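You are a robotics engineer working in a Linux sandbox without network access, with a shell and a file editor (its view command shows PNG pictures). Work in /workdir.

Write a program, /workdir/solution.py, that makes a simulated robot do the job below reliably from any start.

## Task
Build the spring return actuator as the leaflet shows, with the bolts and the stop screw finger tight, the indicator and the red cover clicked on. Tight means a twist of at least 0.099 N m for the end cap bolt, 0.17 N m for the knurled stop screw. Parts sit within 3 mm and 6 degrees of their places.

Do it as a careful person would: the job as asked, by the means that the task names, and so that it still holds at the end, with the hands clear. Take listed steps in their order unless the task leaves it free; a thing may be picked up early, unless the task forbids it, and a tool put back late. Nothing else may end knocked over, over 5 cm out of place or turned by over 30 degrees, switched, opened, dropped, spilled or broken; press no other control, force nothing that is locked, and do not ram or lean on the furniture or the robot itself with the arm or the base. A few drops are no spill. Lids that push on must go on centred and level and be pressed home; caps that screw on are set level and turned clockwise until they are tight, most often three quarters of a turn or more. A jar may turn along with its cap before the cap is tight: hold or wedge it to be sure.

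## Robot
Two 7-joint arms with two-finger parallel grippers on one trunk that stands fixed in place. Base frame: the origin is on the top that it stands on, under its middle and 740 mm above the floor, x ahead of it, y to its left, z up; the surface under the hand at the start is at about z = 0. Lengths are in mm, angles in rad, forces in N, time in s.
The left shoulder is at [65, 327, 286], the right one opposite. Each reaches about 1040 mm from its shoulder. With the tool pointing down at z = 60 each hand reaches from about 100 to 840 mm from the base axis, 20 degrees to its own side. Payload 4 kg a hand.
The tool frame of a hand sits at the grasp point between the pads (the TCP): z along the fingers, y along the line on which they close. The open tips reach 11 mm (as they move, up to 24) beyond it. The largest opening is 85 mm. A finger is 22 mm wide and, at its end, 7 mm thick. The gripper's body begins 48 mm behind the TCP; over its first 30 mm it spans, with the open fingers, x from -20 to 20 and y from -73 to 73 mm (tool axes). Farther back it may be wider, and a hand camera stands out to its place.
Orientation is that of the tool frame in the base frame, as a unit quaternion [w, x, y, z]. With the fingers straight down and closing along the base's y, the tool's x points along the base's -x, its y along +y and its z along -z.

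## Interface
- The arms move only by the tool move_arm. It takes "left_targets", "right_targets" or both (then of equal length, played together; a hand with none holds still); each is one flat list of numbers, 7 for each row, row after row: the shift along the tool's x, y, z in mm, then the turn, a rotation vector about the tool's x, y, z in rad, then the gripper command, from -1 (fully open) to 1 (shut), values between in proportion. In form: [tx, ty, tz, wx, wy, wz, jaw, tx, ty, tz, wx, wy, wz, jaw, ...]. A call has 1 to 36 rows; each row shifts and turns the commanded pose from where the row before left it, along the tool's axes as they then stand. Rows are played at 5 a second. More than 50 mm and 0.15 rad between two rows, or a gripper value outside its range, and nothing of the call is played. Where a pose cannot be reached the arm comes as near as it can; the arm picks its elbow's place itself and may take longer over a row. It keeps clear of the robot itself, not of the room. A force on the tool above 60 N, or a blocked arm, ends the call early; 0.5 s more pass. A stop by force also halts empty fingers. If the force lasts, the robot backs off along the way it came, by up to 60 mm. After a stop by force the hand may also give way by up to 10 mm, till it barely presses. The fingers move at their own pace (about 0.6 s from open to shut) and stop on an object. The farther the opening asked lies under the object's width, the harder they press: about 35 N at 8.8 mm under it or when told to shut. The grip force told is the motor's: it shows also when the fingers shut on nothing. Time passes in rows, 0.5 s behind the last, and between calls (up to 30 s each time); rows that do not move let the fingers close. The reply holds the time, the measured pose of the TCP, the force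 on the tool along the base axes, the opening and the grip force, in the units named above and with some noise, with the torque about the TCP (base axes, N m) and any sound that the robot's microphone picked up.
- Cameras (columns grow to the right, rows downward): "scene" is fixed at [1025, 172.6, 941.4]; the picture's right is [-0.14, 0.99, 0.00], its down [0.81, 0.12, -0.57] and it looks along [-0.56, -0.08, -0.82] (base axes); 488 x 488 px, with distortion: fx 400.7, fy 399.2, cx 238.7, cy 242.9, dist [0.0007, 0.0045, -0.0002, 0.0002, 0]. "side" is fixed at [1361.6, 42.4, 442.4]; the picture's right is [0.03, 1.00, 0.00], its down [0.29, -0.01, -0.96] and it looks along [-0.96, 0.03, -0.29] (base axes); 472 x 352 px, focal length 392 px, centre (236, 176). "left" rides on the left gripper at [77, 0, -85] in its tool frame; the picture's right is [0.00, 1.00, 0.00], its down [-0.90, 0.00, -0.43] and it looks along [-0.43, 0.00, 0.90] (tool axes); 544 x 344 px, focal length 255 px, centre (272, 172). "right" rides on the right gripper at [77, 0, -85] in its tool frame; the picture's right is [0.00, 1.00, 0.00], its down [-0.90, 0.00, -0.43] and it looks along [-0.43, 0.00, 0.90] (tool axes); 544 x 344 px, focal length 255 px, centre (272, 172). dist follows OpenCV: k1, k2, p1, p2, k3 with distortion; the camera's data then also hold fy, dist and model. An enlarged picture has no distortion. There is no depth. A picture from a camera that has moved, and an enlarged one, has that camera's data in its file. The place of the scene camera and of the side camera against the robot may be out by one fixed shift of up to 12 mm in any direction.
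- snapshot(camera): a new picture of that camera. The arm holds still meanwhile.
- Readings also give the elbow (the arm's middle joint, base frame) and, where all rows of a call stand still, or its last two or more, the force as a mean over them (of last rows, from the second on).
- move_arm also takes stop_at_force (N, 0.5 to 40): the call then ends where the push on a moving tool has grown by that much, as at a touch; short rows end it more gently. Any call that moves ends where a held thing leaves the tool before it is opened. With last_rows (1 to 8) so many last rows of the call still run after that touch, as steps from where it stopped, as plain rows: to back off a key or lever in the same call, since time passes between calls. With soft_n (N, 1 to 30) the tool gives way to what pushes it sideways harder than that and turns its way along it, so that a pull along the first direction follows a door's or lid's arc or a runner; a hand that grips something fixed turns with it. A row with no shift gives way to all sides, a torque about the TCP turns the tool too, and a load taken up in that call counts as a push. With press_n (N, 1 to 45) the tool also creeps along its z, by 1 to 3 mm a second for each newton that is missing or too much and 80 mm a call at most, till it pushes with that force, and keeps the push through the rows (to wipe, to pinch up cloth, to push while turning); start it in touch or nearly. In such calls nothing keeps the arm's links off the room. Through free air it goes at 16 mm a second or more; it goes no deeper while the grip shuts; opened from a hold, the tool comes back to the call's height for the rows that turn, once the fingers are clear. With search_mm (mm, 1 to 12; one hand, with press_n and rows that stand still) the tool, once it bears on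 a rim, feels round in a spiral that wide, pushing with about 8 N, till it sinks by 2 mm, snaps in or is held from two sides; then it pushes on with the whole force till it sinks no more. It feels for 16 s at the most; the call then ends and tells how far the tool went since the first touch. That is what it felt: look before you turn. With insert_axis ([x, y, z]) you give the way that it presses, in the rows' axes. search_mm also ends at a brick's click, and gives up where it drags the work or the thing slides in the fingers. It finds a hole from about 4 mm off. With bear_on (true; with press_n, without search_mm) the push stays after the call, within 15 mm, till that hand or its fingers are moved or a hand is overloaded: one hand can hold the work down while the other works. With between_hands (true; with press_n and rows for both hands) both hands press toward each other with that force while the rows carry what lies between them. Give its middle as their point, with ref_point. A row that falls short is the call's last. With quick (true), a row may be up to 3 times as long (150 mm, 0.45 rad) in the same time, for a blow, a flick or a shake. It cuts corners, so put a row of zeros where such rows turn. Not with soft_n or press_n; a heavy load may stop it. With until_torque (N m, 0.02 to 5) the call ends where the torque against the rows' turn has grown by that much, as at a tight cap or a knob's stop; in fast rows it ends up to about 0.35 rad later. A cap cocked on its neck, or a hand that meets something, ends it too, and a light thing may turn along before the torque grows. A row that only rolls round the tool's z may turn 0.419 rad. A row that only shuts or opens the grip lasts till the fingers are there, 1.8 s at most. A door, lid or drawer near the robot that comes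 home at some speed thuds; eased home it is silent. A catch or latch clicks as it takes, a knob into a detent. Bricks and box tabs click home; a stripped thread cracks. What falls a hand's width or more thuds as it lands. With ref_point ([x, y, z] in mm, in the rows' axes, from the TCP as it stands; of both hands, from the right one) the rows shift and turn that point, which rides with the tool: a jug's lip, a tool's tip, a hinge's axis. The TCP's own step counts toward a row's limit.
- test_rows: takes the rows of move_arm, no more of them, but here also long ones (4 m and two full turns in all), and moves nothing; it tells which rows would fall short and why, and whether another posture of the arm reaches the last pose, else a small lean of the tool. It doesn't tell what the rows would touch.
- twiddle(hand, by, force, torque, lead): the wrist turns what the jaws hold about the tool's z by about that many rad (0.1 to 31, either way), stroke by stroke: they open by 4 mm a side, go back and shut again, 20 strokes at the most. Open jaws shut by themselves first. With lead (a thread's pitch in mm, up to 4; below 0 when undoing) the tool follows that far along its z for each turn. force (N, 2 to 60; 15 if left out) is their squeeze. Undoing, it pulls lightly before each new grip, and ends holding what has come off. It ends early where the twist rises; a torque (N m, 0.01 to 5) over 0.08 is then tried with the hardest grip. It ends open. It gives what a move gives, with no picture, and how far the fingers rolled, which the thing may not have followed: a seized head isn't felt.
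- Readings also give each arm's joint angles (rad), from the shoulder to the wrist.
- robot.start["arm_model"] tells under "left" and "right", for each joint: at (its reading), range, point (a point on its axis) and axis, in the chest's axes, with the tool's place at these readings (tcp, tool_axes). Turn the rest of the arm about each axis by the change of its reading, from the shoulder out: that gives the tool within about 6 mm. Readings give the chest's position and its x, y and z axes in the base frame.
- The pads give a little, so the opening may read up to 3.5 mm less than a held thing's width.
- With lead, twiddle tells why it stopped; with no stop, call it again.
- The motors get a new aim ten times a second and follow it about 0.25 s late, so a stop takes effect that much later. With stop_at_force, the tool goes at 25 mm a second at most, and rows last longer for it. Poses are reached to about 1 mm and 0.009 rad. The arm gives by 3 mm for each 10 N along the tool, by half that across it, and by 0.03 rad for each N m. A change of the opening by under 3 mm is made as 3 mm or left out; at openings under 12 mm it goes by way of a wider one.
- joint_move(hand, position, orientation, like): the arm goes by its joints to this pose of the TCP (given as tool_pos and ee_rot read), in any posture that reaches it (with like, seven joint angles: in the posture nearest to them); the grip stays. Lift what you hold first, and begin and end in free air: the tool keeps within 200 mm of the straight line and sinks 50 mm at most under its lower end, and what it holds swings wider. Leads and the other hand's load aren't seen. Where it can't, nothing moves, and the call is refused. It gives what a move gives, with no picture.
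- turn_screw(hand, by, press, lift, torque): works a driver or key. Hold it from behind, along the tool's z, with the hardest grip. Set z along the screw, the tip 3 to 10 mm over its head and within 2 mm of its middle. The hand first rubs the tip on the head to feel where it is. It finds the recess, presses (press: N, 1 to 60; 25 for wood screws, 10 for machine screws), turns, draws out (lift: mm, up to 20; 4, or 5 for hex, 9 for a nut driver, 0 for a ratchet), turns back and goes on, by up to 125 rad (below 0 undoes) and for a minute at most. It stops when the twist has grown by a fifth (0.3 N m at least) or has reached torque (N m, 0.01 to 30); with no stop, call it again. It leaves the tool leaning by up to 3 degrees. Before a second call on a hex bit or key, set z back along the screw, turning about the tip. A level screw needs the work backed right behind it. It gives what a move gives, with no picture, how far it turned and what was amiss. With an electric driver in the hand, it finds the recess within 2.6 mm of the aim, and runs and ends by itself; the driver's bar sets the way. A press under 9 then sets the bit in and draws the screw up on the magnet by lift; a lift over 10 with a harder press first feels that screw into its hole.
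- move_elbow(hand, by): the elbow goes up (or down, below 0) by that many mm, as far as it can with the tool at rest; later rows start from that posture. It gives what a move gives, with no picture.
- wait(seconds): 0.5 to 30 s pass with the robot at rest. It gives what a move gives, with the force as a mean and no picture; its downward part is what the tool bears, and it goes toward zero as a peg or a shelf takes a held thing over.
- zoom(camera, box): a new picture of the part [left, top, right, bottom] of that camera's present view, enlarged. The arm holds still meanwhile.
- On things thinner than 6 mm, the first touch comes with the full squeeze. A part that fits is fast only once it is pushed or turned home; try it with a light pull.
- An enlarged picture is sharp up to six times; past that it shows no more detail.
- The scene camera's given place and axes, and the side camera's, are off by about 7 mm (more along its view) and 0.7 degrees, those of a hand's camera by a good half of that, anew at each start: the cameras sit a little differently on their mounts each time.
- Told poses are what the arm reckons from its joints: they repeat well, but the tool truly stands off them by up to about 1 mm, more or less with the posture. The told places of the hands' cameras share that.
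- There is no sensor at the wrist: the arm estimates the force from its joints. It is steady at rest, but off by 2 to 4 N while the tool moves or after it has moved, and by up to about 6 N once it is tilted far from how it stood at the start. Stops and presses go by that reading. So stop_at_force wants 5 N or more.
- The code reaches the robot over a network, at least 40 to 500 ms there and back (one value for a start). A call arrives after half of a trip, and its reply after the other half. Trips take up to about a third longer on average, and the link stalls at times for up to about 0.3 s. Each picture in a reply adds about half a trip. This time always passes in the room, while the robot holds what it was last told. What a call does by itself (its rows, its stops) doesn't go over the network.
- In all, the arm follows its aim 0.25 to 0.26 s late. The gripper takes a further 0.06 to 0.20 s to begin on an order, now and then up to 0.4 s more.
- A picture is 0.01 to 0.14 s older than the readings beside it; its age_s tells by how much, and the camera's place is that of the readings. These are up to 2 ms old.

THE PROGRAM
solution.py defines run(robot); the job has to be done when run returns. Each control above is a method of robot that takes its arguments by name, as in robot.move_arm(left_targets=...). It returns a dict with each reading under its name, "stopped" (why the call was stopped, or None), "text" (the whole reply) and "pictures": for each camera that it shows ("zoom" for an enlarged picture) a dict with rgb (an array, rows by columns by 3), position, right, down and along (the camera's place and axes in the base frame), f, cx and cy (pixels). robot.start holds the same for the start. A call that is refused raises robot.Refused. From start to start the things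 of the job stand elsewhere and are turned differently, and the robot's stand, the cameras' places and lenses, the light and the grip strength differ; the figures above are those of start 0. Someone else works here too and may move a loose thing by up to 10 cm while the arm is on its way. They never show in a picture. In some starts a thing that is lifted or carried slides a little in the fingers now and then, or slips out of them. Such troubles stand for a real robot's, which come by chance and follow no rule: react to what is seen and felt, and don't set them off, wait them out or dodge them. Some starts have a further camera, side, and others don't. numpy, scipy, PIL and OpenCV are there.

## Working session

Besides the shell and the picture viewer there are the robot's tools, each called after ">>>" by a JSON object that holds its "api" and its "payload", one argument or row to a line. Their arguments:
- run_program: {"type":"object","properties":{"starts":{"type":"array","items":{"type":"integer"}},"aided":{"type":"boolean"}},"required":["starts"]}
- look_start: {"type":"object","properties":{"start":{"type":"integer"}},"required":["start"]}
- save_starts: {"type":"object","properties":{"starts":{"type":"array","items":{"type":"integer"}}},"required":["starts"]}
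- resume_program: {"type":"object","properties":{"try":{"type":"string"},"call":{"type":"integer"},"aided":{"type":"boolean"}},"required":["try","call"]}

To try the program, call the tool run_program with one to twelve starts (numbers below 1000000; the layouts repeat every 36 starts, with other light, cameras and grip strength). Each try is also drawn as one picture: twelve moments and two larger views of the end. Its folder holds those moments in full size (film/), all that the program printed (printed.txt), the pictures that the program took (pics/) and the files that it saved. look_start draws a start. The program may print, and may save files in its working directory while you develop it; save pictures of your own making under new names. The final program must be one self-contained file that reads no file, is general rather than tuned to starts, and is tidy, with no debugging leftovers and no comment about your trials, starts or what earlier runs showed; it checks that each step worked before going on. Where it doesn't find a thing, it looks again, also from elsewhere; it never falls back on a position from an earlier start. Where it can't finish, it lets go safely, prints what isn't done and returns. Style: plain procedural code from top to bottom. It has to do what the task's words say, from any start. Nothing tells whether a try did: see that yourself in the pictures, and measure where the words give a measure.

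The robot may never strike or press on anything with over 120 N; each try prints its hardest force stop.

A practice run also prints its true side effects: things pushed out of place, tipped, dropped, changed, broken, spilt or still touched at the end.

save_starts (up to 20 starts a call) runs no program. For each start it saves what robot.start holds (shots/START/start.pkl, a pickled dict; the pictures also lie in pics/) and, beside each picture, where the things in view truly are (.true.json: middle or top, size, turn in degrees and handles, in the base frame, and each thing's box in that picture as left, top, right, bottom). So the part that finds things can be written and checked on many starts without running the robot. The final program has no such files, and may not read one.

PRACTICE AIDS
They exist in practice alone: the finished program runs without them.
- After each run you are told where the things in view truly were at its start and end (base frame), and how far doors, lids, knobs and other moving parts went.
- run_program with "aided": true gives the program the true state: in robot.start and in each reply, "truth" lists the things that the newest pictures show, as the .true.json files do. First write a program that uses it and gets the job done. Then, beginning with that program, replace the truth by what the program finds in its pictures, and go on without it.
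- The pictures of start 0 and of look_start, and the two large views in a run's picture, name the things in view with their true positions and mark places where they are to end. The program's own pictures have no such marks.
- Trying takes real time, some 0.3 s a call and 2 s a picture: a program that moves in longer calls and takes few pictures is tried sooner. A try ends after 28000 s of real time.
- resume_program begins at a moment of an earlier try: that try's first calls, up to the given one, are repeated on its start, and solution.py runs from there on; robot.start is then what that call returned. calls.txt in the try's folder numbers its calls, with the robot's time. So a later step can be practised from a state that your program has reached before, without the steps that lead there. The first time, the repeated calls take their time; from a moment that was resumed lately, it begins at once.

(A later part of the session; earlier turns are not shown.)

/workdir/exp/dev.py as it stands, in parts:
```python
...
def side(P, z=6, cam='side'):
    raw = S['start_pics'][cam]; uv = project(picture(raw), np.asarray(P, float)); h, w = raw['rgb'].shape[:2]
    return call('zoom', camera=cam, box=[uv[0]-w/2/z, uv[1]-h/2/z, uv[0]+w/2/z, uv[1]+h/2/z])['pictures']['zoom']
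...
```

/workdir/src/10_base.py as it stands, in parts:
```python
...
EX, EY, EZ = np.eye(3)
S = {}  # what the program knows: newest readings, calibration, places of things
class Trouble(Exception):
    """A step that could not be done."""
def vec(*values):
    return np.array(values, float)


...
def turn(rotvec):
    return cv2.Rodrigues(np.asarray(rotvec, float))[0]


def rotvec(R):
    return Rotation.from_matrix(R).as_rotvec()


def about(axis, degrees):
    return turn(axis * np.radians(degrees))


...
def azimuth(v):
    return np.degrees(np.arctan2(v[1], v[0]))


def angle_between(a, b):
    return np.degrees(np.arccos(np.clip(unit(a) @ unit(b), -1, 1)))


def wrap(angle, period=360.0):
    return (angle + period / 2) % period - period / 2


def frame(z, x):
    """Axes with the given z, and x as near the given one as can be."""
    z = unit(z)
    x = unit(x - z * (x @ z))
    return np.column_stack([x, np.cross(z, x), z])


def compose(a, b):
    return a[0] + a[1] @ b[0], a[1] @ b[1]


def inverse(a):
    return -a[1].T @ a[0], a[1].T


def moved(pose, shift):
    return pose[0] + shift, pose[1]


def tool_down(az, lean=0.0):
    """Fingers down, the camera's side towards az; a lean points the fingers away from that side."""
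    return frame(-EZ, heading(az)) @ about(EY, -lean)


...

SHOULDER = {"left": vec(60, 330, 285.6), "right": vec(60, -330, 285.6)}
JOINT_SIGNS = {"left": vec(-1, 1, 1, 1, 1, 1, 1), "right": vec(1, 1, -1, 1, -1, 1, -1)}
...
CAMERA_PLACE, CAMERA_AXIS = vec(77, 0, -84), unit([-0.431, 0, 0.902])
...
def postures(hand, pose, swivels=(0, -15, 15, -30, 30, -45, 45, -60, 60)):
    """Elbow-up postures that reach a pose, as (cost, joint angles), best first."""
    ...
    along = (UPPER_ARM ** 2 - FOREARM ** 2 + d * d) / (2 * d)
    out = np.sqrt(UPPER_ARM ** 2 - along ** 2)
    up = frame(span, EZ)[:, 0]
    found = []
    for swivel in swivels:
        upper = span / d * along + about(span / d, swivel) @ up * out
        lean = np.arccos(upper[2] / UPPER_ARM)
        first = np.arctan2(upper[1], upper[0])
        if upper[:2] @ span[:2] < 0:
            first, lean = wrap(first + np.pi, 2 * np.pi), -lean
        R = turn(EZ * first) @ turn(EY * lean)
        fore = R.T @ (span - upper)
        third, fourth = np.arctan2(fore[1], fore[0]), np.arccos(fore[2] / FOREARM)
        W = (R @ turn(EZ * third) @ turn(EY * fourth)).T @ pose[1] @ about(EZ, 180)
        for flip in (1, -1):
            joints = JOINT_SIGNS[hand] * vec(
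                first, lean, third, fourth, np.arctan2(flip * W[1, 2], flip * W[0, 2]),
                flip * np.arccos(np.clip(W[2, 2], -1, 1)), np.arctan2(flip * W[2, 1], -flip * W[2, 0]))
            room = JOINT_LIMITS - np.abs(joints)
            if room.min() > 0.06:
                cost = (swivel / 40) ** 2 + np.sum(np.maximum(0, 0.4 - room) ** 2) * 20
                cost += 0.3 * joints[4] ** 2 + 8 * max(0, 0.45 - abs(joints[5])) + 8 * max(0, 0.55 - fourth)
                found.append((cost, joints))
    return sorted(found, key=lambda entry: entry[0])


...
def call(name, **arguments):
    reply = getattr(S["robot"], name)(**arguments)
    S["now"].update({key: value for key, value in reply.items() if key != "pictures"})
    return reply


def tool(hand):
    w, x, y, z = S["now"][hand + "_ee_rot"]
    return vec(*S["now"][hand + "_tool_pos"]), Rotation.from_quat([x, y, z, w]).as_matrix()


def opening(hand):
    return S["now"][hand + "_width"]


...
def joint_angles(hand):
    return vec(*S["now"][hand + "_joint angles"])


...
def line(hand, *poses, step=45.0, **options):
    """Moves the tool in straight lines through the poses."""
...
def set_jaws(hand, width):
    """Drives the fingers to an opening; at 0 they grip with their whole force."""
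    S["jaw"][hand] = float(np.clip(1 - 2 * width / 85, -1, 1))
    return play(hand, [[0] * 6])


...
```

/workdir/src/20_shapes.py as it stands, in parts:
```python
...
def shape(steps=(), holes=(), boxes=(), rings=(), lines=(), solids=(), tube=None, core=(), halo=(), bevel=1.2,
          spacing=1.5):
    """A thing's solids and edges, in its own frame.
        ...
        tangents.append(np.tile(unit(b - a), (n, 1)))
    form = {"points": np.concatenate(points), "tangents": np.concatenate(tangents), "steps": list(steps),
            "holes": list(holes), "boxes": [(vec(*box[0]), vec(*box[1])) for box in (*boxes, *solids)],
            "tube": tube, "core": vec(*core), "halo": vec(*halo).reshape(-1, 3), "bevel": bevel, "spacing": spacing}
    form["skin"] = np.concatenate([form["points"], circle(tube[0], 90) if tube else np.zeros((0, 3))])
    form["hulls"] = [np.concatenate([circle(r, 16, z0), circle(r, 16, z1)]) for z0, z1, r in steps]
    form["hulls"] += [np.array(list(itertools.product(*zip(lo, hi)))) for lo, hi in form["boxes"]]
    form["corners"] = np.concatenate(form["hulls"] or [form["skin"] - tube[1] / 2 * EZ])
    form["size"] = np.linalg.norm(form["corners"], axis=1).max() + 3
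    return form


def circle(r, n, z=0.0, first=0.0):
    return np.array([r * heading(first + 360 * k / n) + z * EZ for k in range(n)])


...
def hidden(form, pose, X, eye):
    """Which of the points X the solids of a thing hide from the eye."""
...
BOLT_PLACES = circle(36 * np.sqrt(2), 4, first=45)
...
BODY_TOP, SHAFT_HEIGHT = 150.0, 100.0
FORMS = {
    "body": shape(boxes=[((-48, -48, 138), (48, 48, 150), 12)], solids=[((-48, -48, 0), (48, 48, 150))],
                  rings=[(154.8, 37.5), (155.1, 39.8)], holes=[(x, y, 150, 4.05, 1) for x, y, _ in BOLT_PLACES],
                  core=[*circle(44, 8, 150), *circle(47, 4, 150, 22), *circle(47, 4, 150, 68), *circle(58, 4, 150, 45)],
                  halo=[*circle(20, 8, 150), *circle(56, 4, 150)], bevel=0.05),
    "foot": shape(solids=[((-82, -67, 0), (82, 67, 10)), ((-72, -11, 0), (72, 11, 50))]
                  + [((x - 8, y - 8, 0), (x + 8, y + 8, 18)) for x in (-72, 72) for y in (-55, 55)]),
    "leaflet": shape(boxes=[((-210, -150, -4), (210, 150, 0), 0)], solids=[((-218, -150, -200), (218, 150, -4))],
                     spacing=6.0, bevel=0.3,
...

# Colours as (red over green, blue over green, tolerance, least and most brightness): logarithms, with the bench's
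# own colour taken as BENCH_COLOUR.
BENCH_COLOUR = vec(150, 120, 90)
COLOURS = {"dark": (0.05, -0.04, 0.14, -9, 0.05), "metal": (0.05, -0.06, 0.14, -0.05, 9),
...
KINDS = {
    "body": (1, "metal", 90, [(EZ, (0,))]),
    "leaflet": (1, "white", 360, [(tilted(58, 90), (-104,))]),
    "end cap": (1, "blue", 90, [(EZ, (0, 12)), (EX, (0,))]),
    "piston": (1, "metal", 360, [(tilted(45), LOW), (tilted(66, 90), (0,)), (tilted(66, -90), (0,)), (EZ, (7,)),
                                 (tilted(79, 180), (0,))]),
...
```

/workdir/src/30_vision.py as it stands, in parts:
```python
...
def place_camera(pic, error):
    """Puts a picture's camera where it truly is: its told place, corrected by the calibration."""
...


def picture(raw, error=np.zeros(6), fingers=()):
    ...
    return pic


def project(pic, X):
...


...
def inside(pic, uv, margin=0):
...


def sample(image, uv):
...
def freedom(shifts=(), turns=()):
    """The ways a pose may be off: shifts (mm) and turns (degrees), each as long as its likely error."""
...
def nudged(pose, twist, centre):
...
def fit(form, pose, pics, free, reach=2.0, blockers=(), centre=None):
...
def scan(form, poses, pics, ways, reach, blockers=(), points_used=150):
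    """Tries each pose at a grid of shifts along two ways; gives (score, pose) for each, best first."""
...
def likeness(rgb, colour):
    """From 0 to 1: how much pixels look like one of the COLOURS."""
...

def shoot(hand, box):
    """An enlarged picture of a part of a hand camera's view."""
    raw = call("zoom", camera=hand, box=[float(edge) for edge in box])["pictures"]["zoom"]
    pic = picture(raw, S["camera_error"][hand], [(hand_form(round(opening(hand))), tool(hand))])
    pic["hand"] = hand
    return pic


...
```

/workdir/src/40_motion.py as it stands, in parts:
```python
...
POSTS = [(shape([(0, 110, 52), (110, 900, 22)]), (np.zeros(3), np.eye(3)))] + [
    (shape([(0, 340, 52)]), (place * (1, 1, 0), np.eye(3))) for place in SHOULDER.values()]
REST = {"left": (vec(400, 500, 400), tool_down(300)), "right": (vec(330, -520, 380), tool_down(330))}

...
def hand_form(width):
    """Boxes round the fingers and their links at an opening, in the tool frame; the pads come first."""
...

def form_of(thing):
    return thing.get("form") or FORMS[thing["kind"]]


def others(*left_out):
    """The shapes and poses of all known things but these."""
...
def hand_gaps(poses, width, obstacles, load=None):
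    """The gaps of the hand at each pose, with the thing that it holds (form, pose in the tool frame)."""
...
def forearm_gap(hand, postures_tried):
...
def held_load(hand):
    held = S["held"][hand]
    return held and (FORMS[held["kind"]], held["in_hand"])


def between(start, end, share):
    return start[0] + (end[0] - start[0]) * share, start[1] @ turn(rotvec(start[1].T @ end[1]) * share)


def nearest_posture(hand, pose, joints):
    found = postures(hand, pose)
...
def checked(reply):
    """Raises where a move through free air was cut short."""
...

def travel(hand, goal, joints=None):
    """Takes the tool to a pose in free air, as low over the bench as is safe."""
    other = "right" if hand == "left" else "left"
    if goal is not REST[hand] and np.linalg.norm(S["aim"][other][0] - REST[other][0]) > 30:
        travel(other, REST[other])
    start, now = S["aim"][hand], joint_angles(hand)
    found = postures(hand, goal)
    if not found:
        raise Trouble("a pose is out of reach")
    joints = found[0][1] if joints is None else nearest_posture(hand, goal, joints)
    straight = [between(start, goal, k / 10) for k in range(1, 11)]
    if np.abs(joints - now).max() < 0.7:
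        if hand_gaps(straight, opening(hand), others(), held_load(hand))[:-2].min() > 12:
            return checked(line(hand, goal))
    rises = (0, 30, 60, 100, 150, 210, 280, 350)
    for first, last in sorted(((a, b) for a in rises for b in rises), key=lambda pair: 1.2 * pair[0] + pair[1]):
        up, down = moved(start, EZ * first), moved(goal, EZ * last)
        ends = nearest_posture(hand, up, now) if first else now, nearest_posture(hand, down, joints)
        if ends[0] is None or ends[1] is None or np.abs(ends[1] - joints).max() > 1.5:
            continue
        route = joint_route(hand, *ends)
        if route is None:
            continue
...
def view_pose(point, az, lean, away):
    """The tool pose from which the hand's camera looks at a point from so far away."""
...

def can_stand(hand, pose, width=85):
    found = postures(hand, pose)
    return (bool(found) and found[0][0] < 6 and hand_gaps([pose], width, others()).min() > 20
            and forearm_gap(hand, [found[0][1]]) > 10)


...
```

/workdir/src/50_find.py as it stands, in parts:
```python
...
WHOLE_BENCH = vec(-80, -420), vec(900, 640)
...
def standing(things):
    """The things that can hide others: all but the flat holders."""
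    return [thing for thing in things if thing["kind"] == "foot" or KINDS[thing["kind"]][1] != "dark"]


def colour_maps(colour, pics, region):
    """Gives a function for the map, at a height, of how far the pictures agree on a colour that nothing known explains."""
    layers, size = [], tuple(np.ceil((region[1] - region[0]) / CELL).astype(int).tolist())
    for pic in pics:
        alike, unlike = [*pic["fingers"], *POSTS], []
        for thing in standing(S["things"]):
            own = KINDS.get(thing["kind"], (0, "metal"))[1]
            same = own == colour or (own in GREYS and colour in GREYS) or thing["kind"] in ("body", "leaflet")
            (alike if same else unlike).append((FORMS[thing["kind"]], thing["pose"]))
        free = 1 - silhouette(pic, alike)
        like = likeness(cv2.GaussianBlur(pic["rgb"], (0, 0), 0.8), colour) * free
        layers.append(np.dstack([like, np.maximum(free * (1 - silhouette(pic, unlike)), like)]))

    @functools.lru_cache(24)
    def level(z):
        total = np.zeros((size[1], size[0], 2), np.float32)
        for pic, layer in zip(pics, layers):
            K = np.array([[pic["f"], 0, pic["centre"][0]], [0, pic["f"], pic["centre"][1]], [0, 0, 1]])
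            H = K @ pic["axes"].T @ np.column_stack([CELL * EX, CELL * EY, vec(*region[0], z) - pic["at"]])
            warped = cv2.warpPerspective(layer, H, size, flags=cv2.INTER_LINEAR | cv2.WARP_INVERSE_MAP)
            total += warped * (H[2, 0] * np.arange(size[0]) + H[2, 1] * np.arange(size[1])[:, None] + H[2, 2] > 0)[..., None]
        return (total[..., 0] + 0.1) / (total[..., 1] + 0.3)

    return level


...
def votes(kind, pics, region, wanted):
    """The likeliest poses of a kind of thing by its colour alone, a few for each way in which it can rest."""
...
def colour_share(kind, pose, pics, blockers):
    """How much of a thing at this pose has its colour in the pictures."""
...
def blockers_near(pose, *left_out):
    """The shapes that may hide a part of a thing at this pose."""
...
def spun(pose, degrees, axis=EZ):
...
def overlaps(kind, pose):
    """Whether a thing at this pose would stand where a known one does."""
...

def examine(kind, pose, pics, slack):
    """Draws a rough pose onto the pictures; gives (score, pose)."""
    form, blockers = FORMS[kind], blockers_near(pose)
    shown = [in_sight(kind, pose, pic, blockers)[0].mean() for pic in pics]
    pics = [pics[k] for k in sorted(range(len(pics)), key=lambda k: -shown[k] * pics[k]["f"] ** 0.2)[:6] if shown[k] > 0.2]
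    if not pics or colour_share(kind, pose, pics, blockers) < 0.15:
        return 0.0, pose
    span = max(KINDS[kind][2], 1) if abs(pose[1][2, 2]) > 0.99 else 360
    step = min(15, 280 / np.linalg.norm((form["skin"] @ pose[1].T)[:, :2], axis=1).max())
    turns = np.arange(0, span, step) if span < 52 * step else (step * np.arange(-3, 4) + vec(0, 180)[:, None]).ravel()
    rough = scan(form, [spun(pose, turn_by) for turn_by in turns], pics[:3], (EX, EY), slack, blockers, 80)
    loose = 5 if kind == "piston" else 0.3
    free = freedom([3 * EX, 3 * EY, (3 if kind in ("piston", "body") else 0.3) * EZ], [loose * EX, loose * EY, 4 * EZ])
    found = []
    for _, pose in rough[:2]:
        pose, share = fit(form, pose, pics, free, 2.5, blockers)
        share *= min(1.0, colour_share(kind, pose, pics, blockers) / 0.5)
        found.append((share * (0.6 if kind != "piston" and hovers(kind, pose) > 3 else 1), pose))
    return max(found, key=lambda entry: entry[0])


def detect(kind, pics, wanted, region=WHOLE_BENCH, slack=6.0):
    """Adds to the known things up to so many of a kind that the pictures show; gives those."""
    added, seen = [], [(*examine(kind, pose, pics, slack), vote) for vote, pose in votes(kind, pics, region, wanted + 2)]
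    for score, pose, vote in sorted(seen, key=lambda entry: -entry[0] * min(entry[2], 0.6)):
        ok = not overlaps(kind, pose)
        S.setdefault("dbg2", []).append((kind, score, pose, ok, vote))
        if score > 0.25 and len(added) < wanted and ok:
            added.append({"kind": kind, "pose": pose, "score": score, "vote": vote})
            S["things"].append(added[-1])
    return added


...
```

View /workdir/v/a.png

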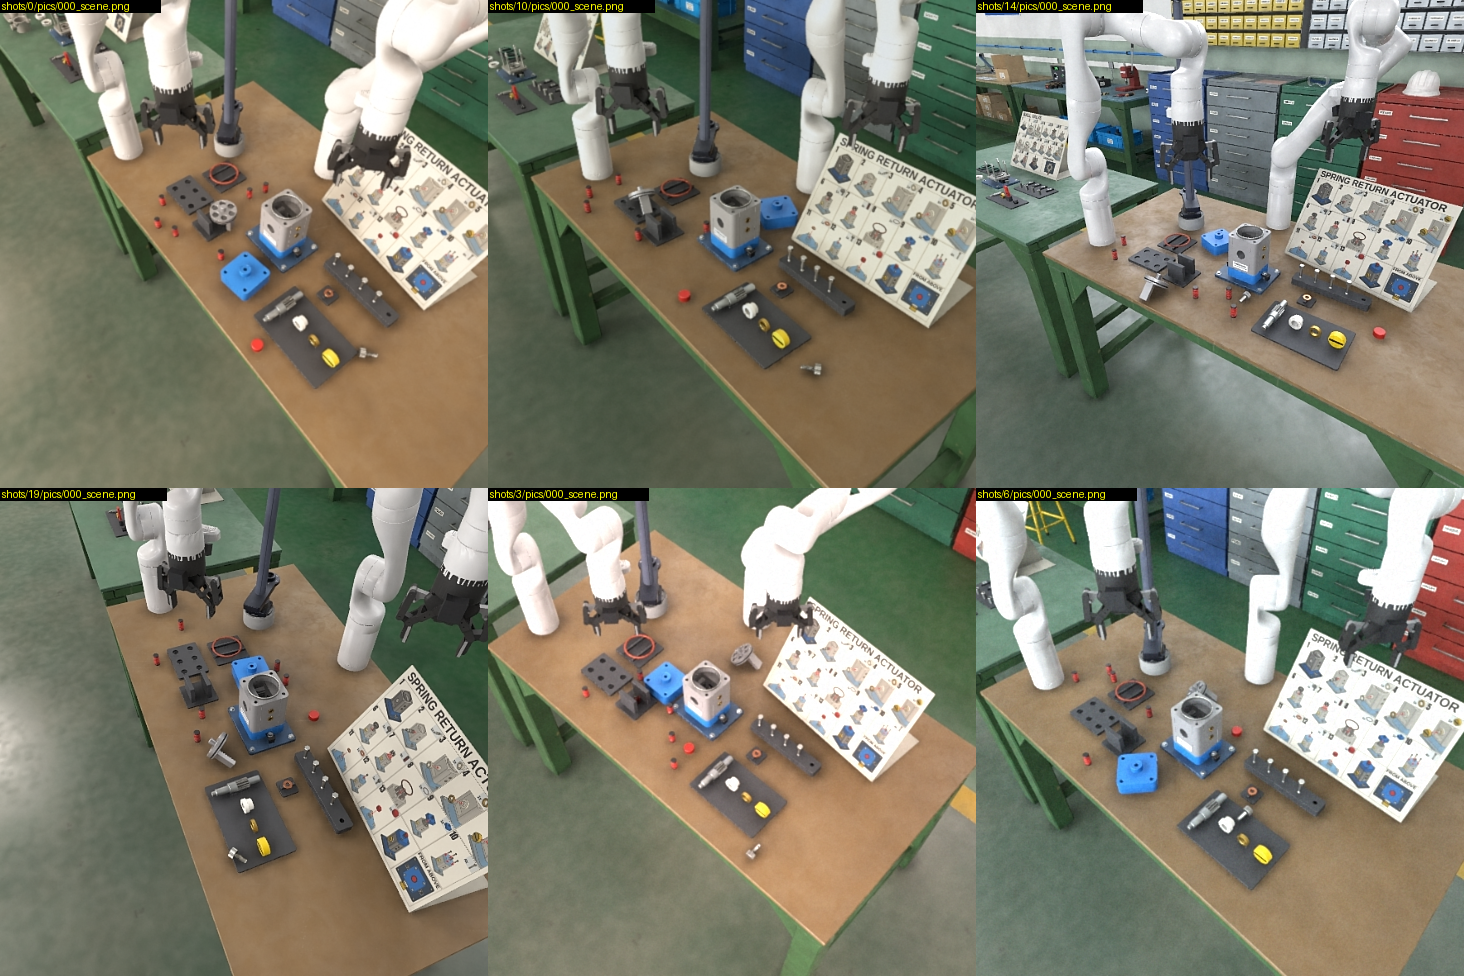

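```bash
cd /workdir && python3 - <<'E'
import re
p='src/10_base.py'; s=open(p).read()
s=s.replace('''SHOULDER = {''','''HAND = "left"  # the hand that does the work; the other one is parked out of its way
SHOULDER = {''')
s=s.replace('''        if upper[:2] @ span[:2] < 0:
            first, lean = wrap(first + np.pi, 2 * np.pi), -lean
''','''        if upper[:2] @ span[:2] < 0:
            first, lean = wrap(first + np.pi, 2 * np.pi), -lean
        links = SHOULDER[hand] + np.concatenate([np.linspace(0, upper, 9), np.linspace(upper, span, 9)])
        to_trunk = np.hypot(links[:, 0], links[:, 1]).min()
        if to_trunk < 95:
            continue
''')
s=s.replace('''cost = (swivel / 40) ** 2 + np.sum(np.maximum(0, 0.4 - room) ** 2) * 20
''','''cost = (swivel / 40) ** 2 + np.sum(np.maximum(0, 0.4 - room) ** 2) * 20 + max(0, 135 - to_trunk) / 12
''')
s=s.replace('''    S["now"].update({key: value for key, value in reply.items() if key != "pictures"})
    return reply
''','''    S["now"].update({key: value for key, value in reply.items() if key != "pictures"})
    S["heard"] += " ".join(row for row in reply["text"].splitlines() if row.startswith("heard"))
    return reply
''')
open(p,'w').write(s)

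p='src/40_motion.py'; s=open(p).read()
s=s.replace('''"right": (vec(330, -520, 380), tool_down(330))}''','''"right": (vec(300, -720, 380), tool_down(300))}''')
s=s.replace('''(shape([(0, 340, 52)])''','''(shape([(0, 400, 52)])''')
s=s.replace('''    other = "right" if hand == "left" else "left"
    if goal is not REST[hand] and np.linalg.norm(S["aim"][other][0] - REST[other][0]) > 30:
        travel(other, REST[other])
''','')
s=s.replace('''    straight = [between(start, goal, k / 10) for k in range(1, 11)]
    if np.abs(joints - now).max() < 0.7:
        if hand_gaps(straight, opening(hand), others(), held_load(hand))[:-2].min() > 12:
            return checked(line(hand, goal))
''','')
s=s.replace('''def between(start, end, share):
    return start[0] + (end[0] - start[0]) * share, start[1] @ turn(rotvec(start[1].T @ end[1]) * share)


''','')
s=s.replace('''def travel(hand, goal, joints=None):''','''def travel(hand, goal):''')
s=s.replace('''    joints = found[0][1] if joints is None else nearest_posture(hand, goal, joints)
''','''    joints = min(found, key=lambda entry: entry[0] + 0.1 * np.abs(entry[1] - now).max())[1]
''')
s=s.replace('''    held = S["held"][hand]
    return held and (FORMS[held["kind"]], held["in_hand"])
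''','''    held = S["held"] if hand == HAND else None
    return held and (FORMS[held["kind"]], held["in_hand"])
''')
s=s[:s.index('def can_stand')]+'''def can_stand(pose):
    found = postures(HAND, pose)
    return (bool(found) and found[0][0] < 6 and hand_gaps([pose], 85, others()).min() > 20
            and forearm_gap(HAND, [found[0][1]]) > 10)


def stand_at(pose):
    """Goes to a pose for taking pictures, and opens the fingers out of their way."""
    travel(HAND, pose)
    if opening(HAND) < 80:
        set_jaws(HAND, 85)


def begin(robot):
    S.clear()
    S.update(robot=robot, now={key: value for key, value in robot.start.items() if key != "pictures"}, heard="",
             things=[], held=None, bench=0.0, camera_error=np.zeros(6), jaw=dict.fromkeys(SHOULDER, -1.0))
    S["aim"] = {hand: tool(hand) for hand in SHOULDER}
    pic = picture(robot.start["pictures"][HAND])
    S["view"] = {"mount": compose(inverse(tool(HAND)), pic["told"]), "f": pic["f"],
                 "size": vec(*pic["rgb"].shape[1::-1])}
'''
s=s.replace('''def form_of(thing):
    return thing.get("form") or FORMS[thing["kind"]]


''','').replace('form_of(thing)','FORMS[thing["kind"]]')
open(p,'w').write(s)

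p='src/30_vision.py'; s=open(p).read()
s=s[:s.index('def shoot(')]+'''def shoot(box):
    """An enlarged picture of a part of the hand camera's view."""
    raw = call("zoom", camera=HAND, box=[float(edge) for edge in box])["pictures"]["zoom"]
    return picture(raw, S["camera_error"], [(hand_form(round(opening(HAND))), tool(HAND))])


def look(point, radius):
    """A picture of what lies within a radius of a point, as large as it can be had."""
    camera = compose(compose(tool(HAND), S["view"]["mount"]), (S["camera_error"][:3], turn(S["camera_error"][3:])))
    x, y, depth = (point - camera[0]) @ camera[1]
    size, scale = S["view"]["size"], S["view"]["f"] / max(depth, 40)
    half = size / 2 * np.clip(2 * radius * scale / size[1], 1 / 5, 1)
    centre = np.clip(size / 2 + vec(x, y) * scale, half, size - half)
    return shoot([*(centre - half), *(centre + half)])
'''
open(p,'w').write(s)

p='src/20_shapes.py'; s=open(p).read()
s=s.replace('''    "leaflet": shape(''','''    "unseen": shape(solids=[((-200, -600, 0), (1000, 900, 270))]),
    "leaflet": shape(''',1)
s=s.replace('''    form["size"] = np.linalg.norm(form["corners"], axis=1).max() + 3
''','''    form["size"] = np.linalg.norm(form["corners"], axis=1).max() + 3
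    form["middle"] = (form["corners"].min(0) + form["corners"].max(0)) / 2
    form["radius"] = np.linalg.norm(form["corners"] - form["middle"], axis=1).max()
''')
open(p,'w').write(s)

p='src/50_find.py'; s=open(p).read()
s=s.replace('''    """The things that can hide others: all but the flat holders."""
    return [thing for thing in things if thing["kind"] == "foot" or KINDS[thing["kind"]][1] != "dark"]
''','''    """The things that can hide others: all but the flat holders."""
    return [thing for thing in things if thing["kind"] == "foot" or KINDS.get(thing["kind"], "  ")[1] not in ("dark", " ")]
''')
s=s[:s.index('def detect(')]+'''def detect(kind, pics, wanted, region=WHOLE_BENCH):
    """Adds to the known things up to so many of a kind that the pictures show; gives those."""
    added, seen = [], [(*examine(kind, pose, pics), vote) for vote, pose in votes(kind, pics, region, wanted + 2)]
    for score, pose, vote in sorted(seen, key=lambda entry: -entry[0] * min(entry[2], 0.6)):
        if score > 0.25 and len(added) < wanted and not overlaps(kind, pose):
            added.append({"kind": kind, "pose": pose, "fitted": False})
            S["things"].append(added[-1])
    return added


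def known(kind):
    return [thing for thing in S["things"] if thing["kind"] == kind]


def missing(kind):
    return KINDS[kind][0] - len(known(kind))


def forget(thing):
    S["things"] = [other for other in S["things"] if other is not thing]


def adjust_camera(pics):
    """Finds the body's place and the camera's error from pictures of the body's top; tells whether that worked."""
    body, marks = S["body"], np.concatenate([BOLT_PLACES + BODY_TOP * EZ, circle(39, 4, BODY_TOP + 5)])
    seen, top = [], body["pose"][0] + BODY_TOP * EZ
    for pic in pics:
        sight = frame(top - pic["at"], EX + 0.1 * EY)
        tries = [moved(body["pose"], sight[:, 2] * depth) for depth in range(-20, 21, 4)]
        pose = scan(FORMS["body"], tries, [pic], sight.T, 14)[0][1]
        for reach in (3.0, 1.2):
            pose, share = fit(FORMS["body"], pose, [pic], freedom(np.eye(3) * 4, np.eye(3) * 1.5), reach, centre=top)
        if share > 0.65:
            seen.append((pic, project(pic, marks @ pose[1].T + pose[0])))
    if len(seen) < 4:
        return False

    def misfit(x):
        pose = nudged(body["pose"], vec(*x[6:9], 0, 0, x[9]), body["pose"][0])
        errors = [x[:3] / 4, x[3:6] / 0.008, x[6:9] / 20]
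        for pic, uv in seen:
            place_camera(pic, x[:6])
            off = (project(pic, marks @ pose[1].T + pose[0]) - uv) * np.linalg.norm(top - pic["at"]) / pic["f"]
            errors += [off.mean(0) / 0.25, (off - off.mean(0)).ravel() / 0.08]
        return np.concatenate(errors)

    x = least_squares(misfit, np.concatenate([S["camera_error"], np.zeros(4)]), loss="soft_l1",
                      x_scale=vec(1, 1, 1, 0.005, 0.005, 0.005, 1, 1, 1, 0.005)).x
    S["camera_error"] = x[:6]
    body["pose"] = nudged(body["pose"], vec(*x[6:9], 0, 0, x[9]), body["pose"][0])
    S["bench"] = body["pose"][0][2]
    for pic in pics:
        place_camera(pic, x[:6])
    return True
'''
s=s.replace('def examine(kind, pose, pics, slack):','def examine(kind, pose, pics):').replace('(EX, EY), slack, blockers, 80)','(EX, EY), 6.0, blockers, 80)')
s=s.replace('''    return [thing for thing in things if thing["kind"] == "foot" or KINDS.get(thing["kind"], "  ")[1] not in ("dark", " ")]
''','''    return [thing for thing in things if thing["kind"] == "foot" or KINDS[thing["kind"]][1] != "dark"]
''')
open(p,'w').write(s)
E
cat > src/55_look.py <<'E'


# ---------------------------------------------------------------- looking round

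# Places (x, y) of the camera high over the bench and the side that it faces from; the second lot is for what is missed.
STATIONS = ([(700, 200, 315), (502, -5, 315), (290, -215, 315), (220, 195, 225)],
            [(150, -170, 270), (330, 60, 20), (480, 330, 0), (780, 400, 330), (620, 80, 260)])
# Azimuth, lean and distance of the views of the body's top by which the camera is calibrated.
CALIBRATION_VIEWS = ([(225, 0, 190), (270, -20, 300), (315, 25, 200), (0, -25, 180), (45, 0, 190), (80, -15, 260),
                      (340, 5, 170)], [(250, 10, 220), (295, -10, 170), (20, 15, 240), (60, -25, 200)])


def overview(pose):
    """The whole view from a pose, then four enlarged quarters of what the fingers leave free of it."""
    if not can_stand(pose):
        return []
    stand_at(pose)
    size = S["view"]["size"]
    corners = [size * (x, y) for x in (1 / 12, 1 / 2) for y in (0, 5 / 12)]
    return [shoot([0, 0, *size])] + [shoot([*corner, *(corner + size * 5 / 12)]) for corner in corners]


def look_round(stations):
    """Pictures of the whole bench, taken from high enough to pass over whatever stands on it."""
    unseen = {"kind": "unseen", "pose": (np.zeros(3), np.eye(3))}
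    S["things"].append(unseen)
    try:
        if np.linalg.norm(tool("right")[0] - REST["right"][0]) > 30:
            travel("right", REST["right"])
        if known("body"):
            forget(unseen)
        return [pic for x, y, az in stations
                for pic in overview((vec(x, y, 420) - tool_down(az) @ CAMERA_PLACE, tool_down(az)))]
    finally:
        forget(unseen)


def balance_colours(pics):
    """Takes the light's colour from the brown of the bench."""
    grid = np.array([(x, y, 0) for x in range(100, 700, 20) for y in range(-200, 400, 20)], float)
    rgb = np.concatenate([sample(pic["rgb"], project(pic, grid))[inside(pic, project(pic, grid))] for pic in pics])
    brown = rgb[(rgb[:, 0] > 1.2 * rgb[:, 2]) & (rgb[:, 1] > rgb[:, 2]) & (rgb[:, 0] > rgb[:, 1])]
    S["gain"] = BENCH_COLOUR / np.median(brown if len(brown) > 200 else rgb, axis=0)


def calibrate():
    """Looks at the body's top from several sides; tells whether its place and the camera's error came out."""
    pics = []
    for views in CALIBRATION_VIEWS:
        top = S["body"]["pose"][0] + BODY_TOP * EZ
        for pose in (view_pose(top, *view) for view in views):
            if can_stand(pose):
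                stand_at(pose)
                pics.append(look(top, 75))
        if adjust_camera(pics) and adjust_camera(pics):
            return True
    return False


def in_body(point, R=np.eye(3)):
    return compose(S["body"]["pose"], (vec(*point), R))


def side_hole_share(turned, pics):
    """How well the pictures show the side hole where it would be with the body turned by so much."""
    hole = compose(spun(S["body"]["pose"], turned), (vec(0, -48, SHAFT_HEIGHT), frame(-EY, EX)))
    facing = [pic for pic in pics if angle_between(pic["at"] - hole[0], hole[1][:, 2]) < 70]
    return fit(FORMS["side hole"], hole, facing, freedom(0.3 * np.eye(3)), 1.5)[1]


def find_side_hole(pics):
    """Turns the body's frame so that its -y points out of the side hole."""
    for turned in sorted(range(0, 360, 90), key=lambda turned: -side_hole_share(turned, pics)):
        out = spun(S["body"]["pose"], turned)[1] @ -EY
        hole = S["body"]["pose"][0] + 48 * out + SHAFT_HEIGHT * EZ
        for pose in (view_pose(hole, azimuth(out) + aside, 20, 200) for aside in (0, 25, -25)):
            if can_stand(pose):
                stand_at(pose)
                if side_hole_share(turned, [look(hole, 40)]) > 0.5:
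                    S["body"]["pose"] = spun(S["body"]["pose"], turned)
                    return
    raise Trouble("the body's side hole was not found")


def survey():
    """Finds the body, calibrates the camera on it, and finds everything else on the bench."""
    pics = []
    for stations in STATIONS:
        pics += look_round(stations)
        if not known("body"):
            balance_colours(pics)
            S["things"] = []
            if not detect("body", pics[::5], 1):
                continue
            S["body"] = known("body")[0]
            detect("leaflet", pics[::5], 1)
            if not calibrate():
                S["things"] = []
                continue
            for pic in pics:
                place_camera(pic, S["camera_error"])
            find_side_hole(pics)
            S["things"] = [S["body"], {"kind": "foot", "pose": S["body"]["pose"]}]
        for kind in filter(missing, KINDS):
            detect(kind, pics[::5] if kind == "leaflet" else pics, missing(kind))
        if not any(map(missing, KINDS)):
            break
    if not known("body"):
        raise Trouble("the body was not found")


def search(kind, near=None):
    """Looks for a part that isn't where it was: first round a point, then all over the bench."""
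    if near is not None:
        spot = vec(*near[:2], S["bench"])
        views = [view_pose(spot, az, lean, 380) for lean in (-15, 0) for az in (315, 50, 230, 0, 270, 100)]
        pics = [pic for pose in itertools.islice(filter(can_stand, views), 3) for pic in overview(pose)]
        for thing in detect(kind, pics, 1, (spot[:2] - 180, spot[:2] + 180)):
            return thing
    pics = []
    for stations in STATIONS:
        pics += look_round(stations)
        for thing in detect(kind, pics, 1):
            return thing
    raise Trouble(f"no {kind} was found")


def middle_of(kind, pose):
    return pose[0] + pose[1] @ FORMS[kind]["middle"]


def close_pictures(thing, count=2, leans=(-10, 5, 20)):
    """Pictures of a thing from places where it shows well, each from another side."""
    form, pose, blockers = FORMS[thing["kind"]], thing["pose"], blockers_near(thing["pose"], thing) + POSTS
    X, middle = form["skin"][::max(1, len(form["skin"]) // 50)] @ pose[1].T + pose[0], middle_of(thing["kind"], pose)
    options, pics = [], []
    for az, lean, away in itertools.product(range(15, 360, 30), leans, (150, 220, 320)):
        view = view_pose(middle, az, lean, away + form["radius"])
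        for cost, joints in postures(HAND, view)[:1]:
            eye = view[0] + view[1] @ CAMERA_PLACE
            covered = np.any([hidden(*blocker, X, eye) for blocker in blockers], axis=0).mean()
            options.append((cost + 10 * covered + away / 120 - lean / 40, joints, view, eye))
    for _ in range(count):
        options.sort(key=lambda option: option[0] + 0.7 * np.abs(option[1] - joint_angles(HAND)).max())
        for _, _, view, eye in itertools.islice((option for option in options if can_stand(option[2])), 1):
            stand_at(view)
            pics.append(look(middle, form["radius"] + 12))
            options = [option for option in options if angle_between(option[3] - middle, eye - middle) > 35]
    return pics


def refit(thing, pics, free, reach=2.5):
    """Draws a thing's pose onto close pictures; gives (score, pose)."""
    kind, blockers = thing["kind"], blockers_near(thing["pose"], thing)
    pose, share = fit(FORMS[kind], thing["pose"], pics, free, reach, blockers, middle_of(kind, thing["pose"]))
    return share * min(1.0, colour_share(kind, pose, pics, blockers) / 0.4), pose


def settled(kind, pose):
    """The pose set exactly into the way of resting that it is near, if the thing has a flat or round side to rest on."""
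    for up, _ in KINDS[kind][3] if kind != "piston" else ():
        axis = pose[1][:, 2]
        lean = angle_between(axis, EZ) - angle_between(up, EZ)
        if abs(lean) < 6:
            R = turn(np.cross(axis, EZ) / max(np.hypot(*axis[:2]), 1e-9) * np.radians(lean))
            middle = middle_of(kind, pose)
            return middle + R @ (pose[0] - middle), R @ pose[1]
    return pose


def telling(thing, poses, pics, marks, colour, wanted):
    """Of poses with much the same outline, the one whose marks best show, or best lack, a colour."""
    def evidence(pose):
        X, likes = marks @ pose[1].T + pose[0], []
        for pic in pics:
            uv = project(pic, X)
            seen = inside(pic, uv, 2)
            for blocker in [(FORMS[thing["kind"]], pose), *pic["fingers"], *blockers_near(pose, thing)]:
                seen &= ~hidden(*blocker, X, pic["at"])
            likes += list(likeness(sample(pic["rgb"], uv), colour)[seen] - 0.5)
        return np.sum(likes) / (len(likes) + len(marks) / 2) * (1 if wanted else -1)

    return max(poses, key=evidence)


def inspect(thing):
    """Looks closely at a loose part, and finds it anew where it has gone. Gives the part, with its exact pose."""
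    kind = thing["kind"]
    for _ in range(4):
        hides_rack = kind == "piston" and thing["pose"][1][2, 2] > 0.9
        pics = close_pictures(thing, 4, (20, 30)) if hides_rack else close_pictures(thing)
        forget(thing)
        score, thing["pose"] = examine(kind, thing["pose"], pics)
        if score > 0.3:
            if hides_rack:
                poses = [spun(thing["pose"], turned, thing["pose"][1][:, 2]) for turned in range(0, 360, 60)]
                thing["pose"] = telling(thing, poses, pics, RACK_MARKS, "metal", True)
            if kind == "indicator":
                poses = [(thing["pose"][0], thing["pose"][1] @ about(EY, flip) @ about(EZ, turned))
                         for flip in (0, 180) for turned in range(0, 180, 10)]
                thing["pose"] = telling(thing, poses, pics, BAR_MARKS, "yellow", False)
            spin = [4 * thing["pose"][1][:, 2]] if KINDS[kind][2] else []
            free_score, free_pose = refit(thing, pics, freedom(2 * np.eye(3), 3 * np.eye(3)), 2.0)
            thing["pose"] = settled(kind, free_pose)
            score, pose = refit(thing, pics, freedom(2 * np.eye(3), [3 * EZ, *spin]), 1.2)
            thing["score"], thing["pose"] = (score, pose) if score > free_score - 0.08 else (free_score, free_pose)
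            S["things"].append(thing)
            return thing
        thing = search(kind, thing["pose"][0])
    raise Trouble(f"the {kind} could not be made out")
E
python3 - <<'E'
p='/workdir/src/20_shapes.py'; s=open(p).read()
s=s.replace('''

# Colours as (red''','''
RACK_MARKS = vec(*[(x, y, z) for x, y in ((27, -7), (27, 7), (22, -12.7), (22, 12.7), (16.6, 0)) for z in range(-60, -20, 8)])
BAR_MARKS = vec(*[(x, y, 8) for x in (-15, -12, -9, 9, 12, 15) for y in (-1.5, 0, 1.5)])

# Colours as (red''',1).replace('}\n\nRACK_MARKS','}\nRACK_MARKS')
open(p,'w').write(s)
E
```

```text
(no output)
```

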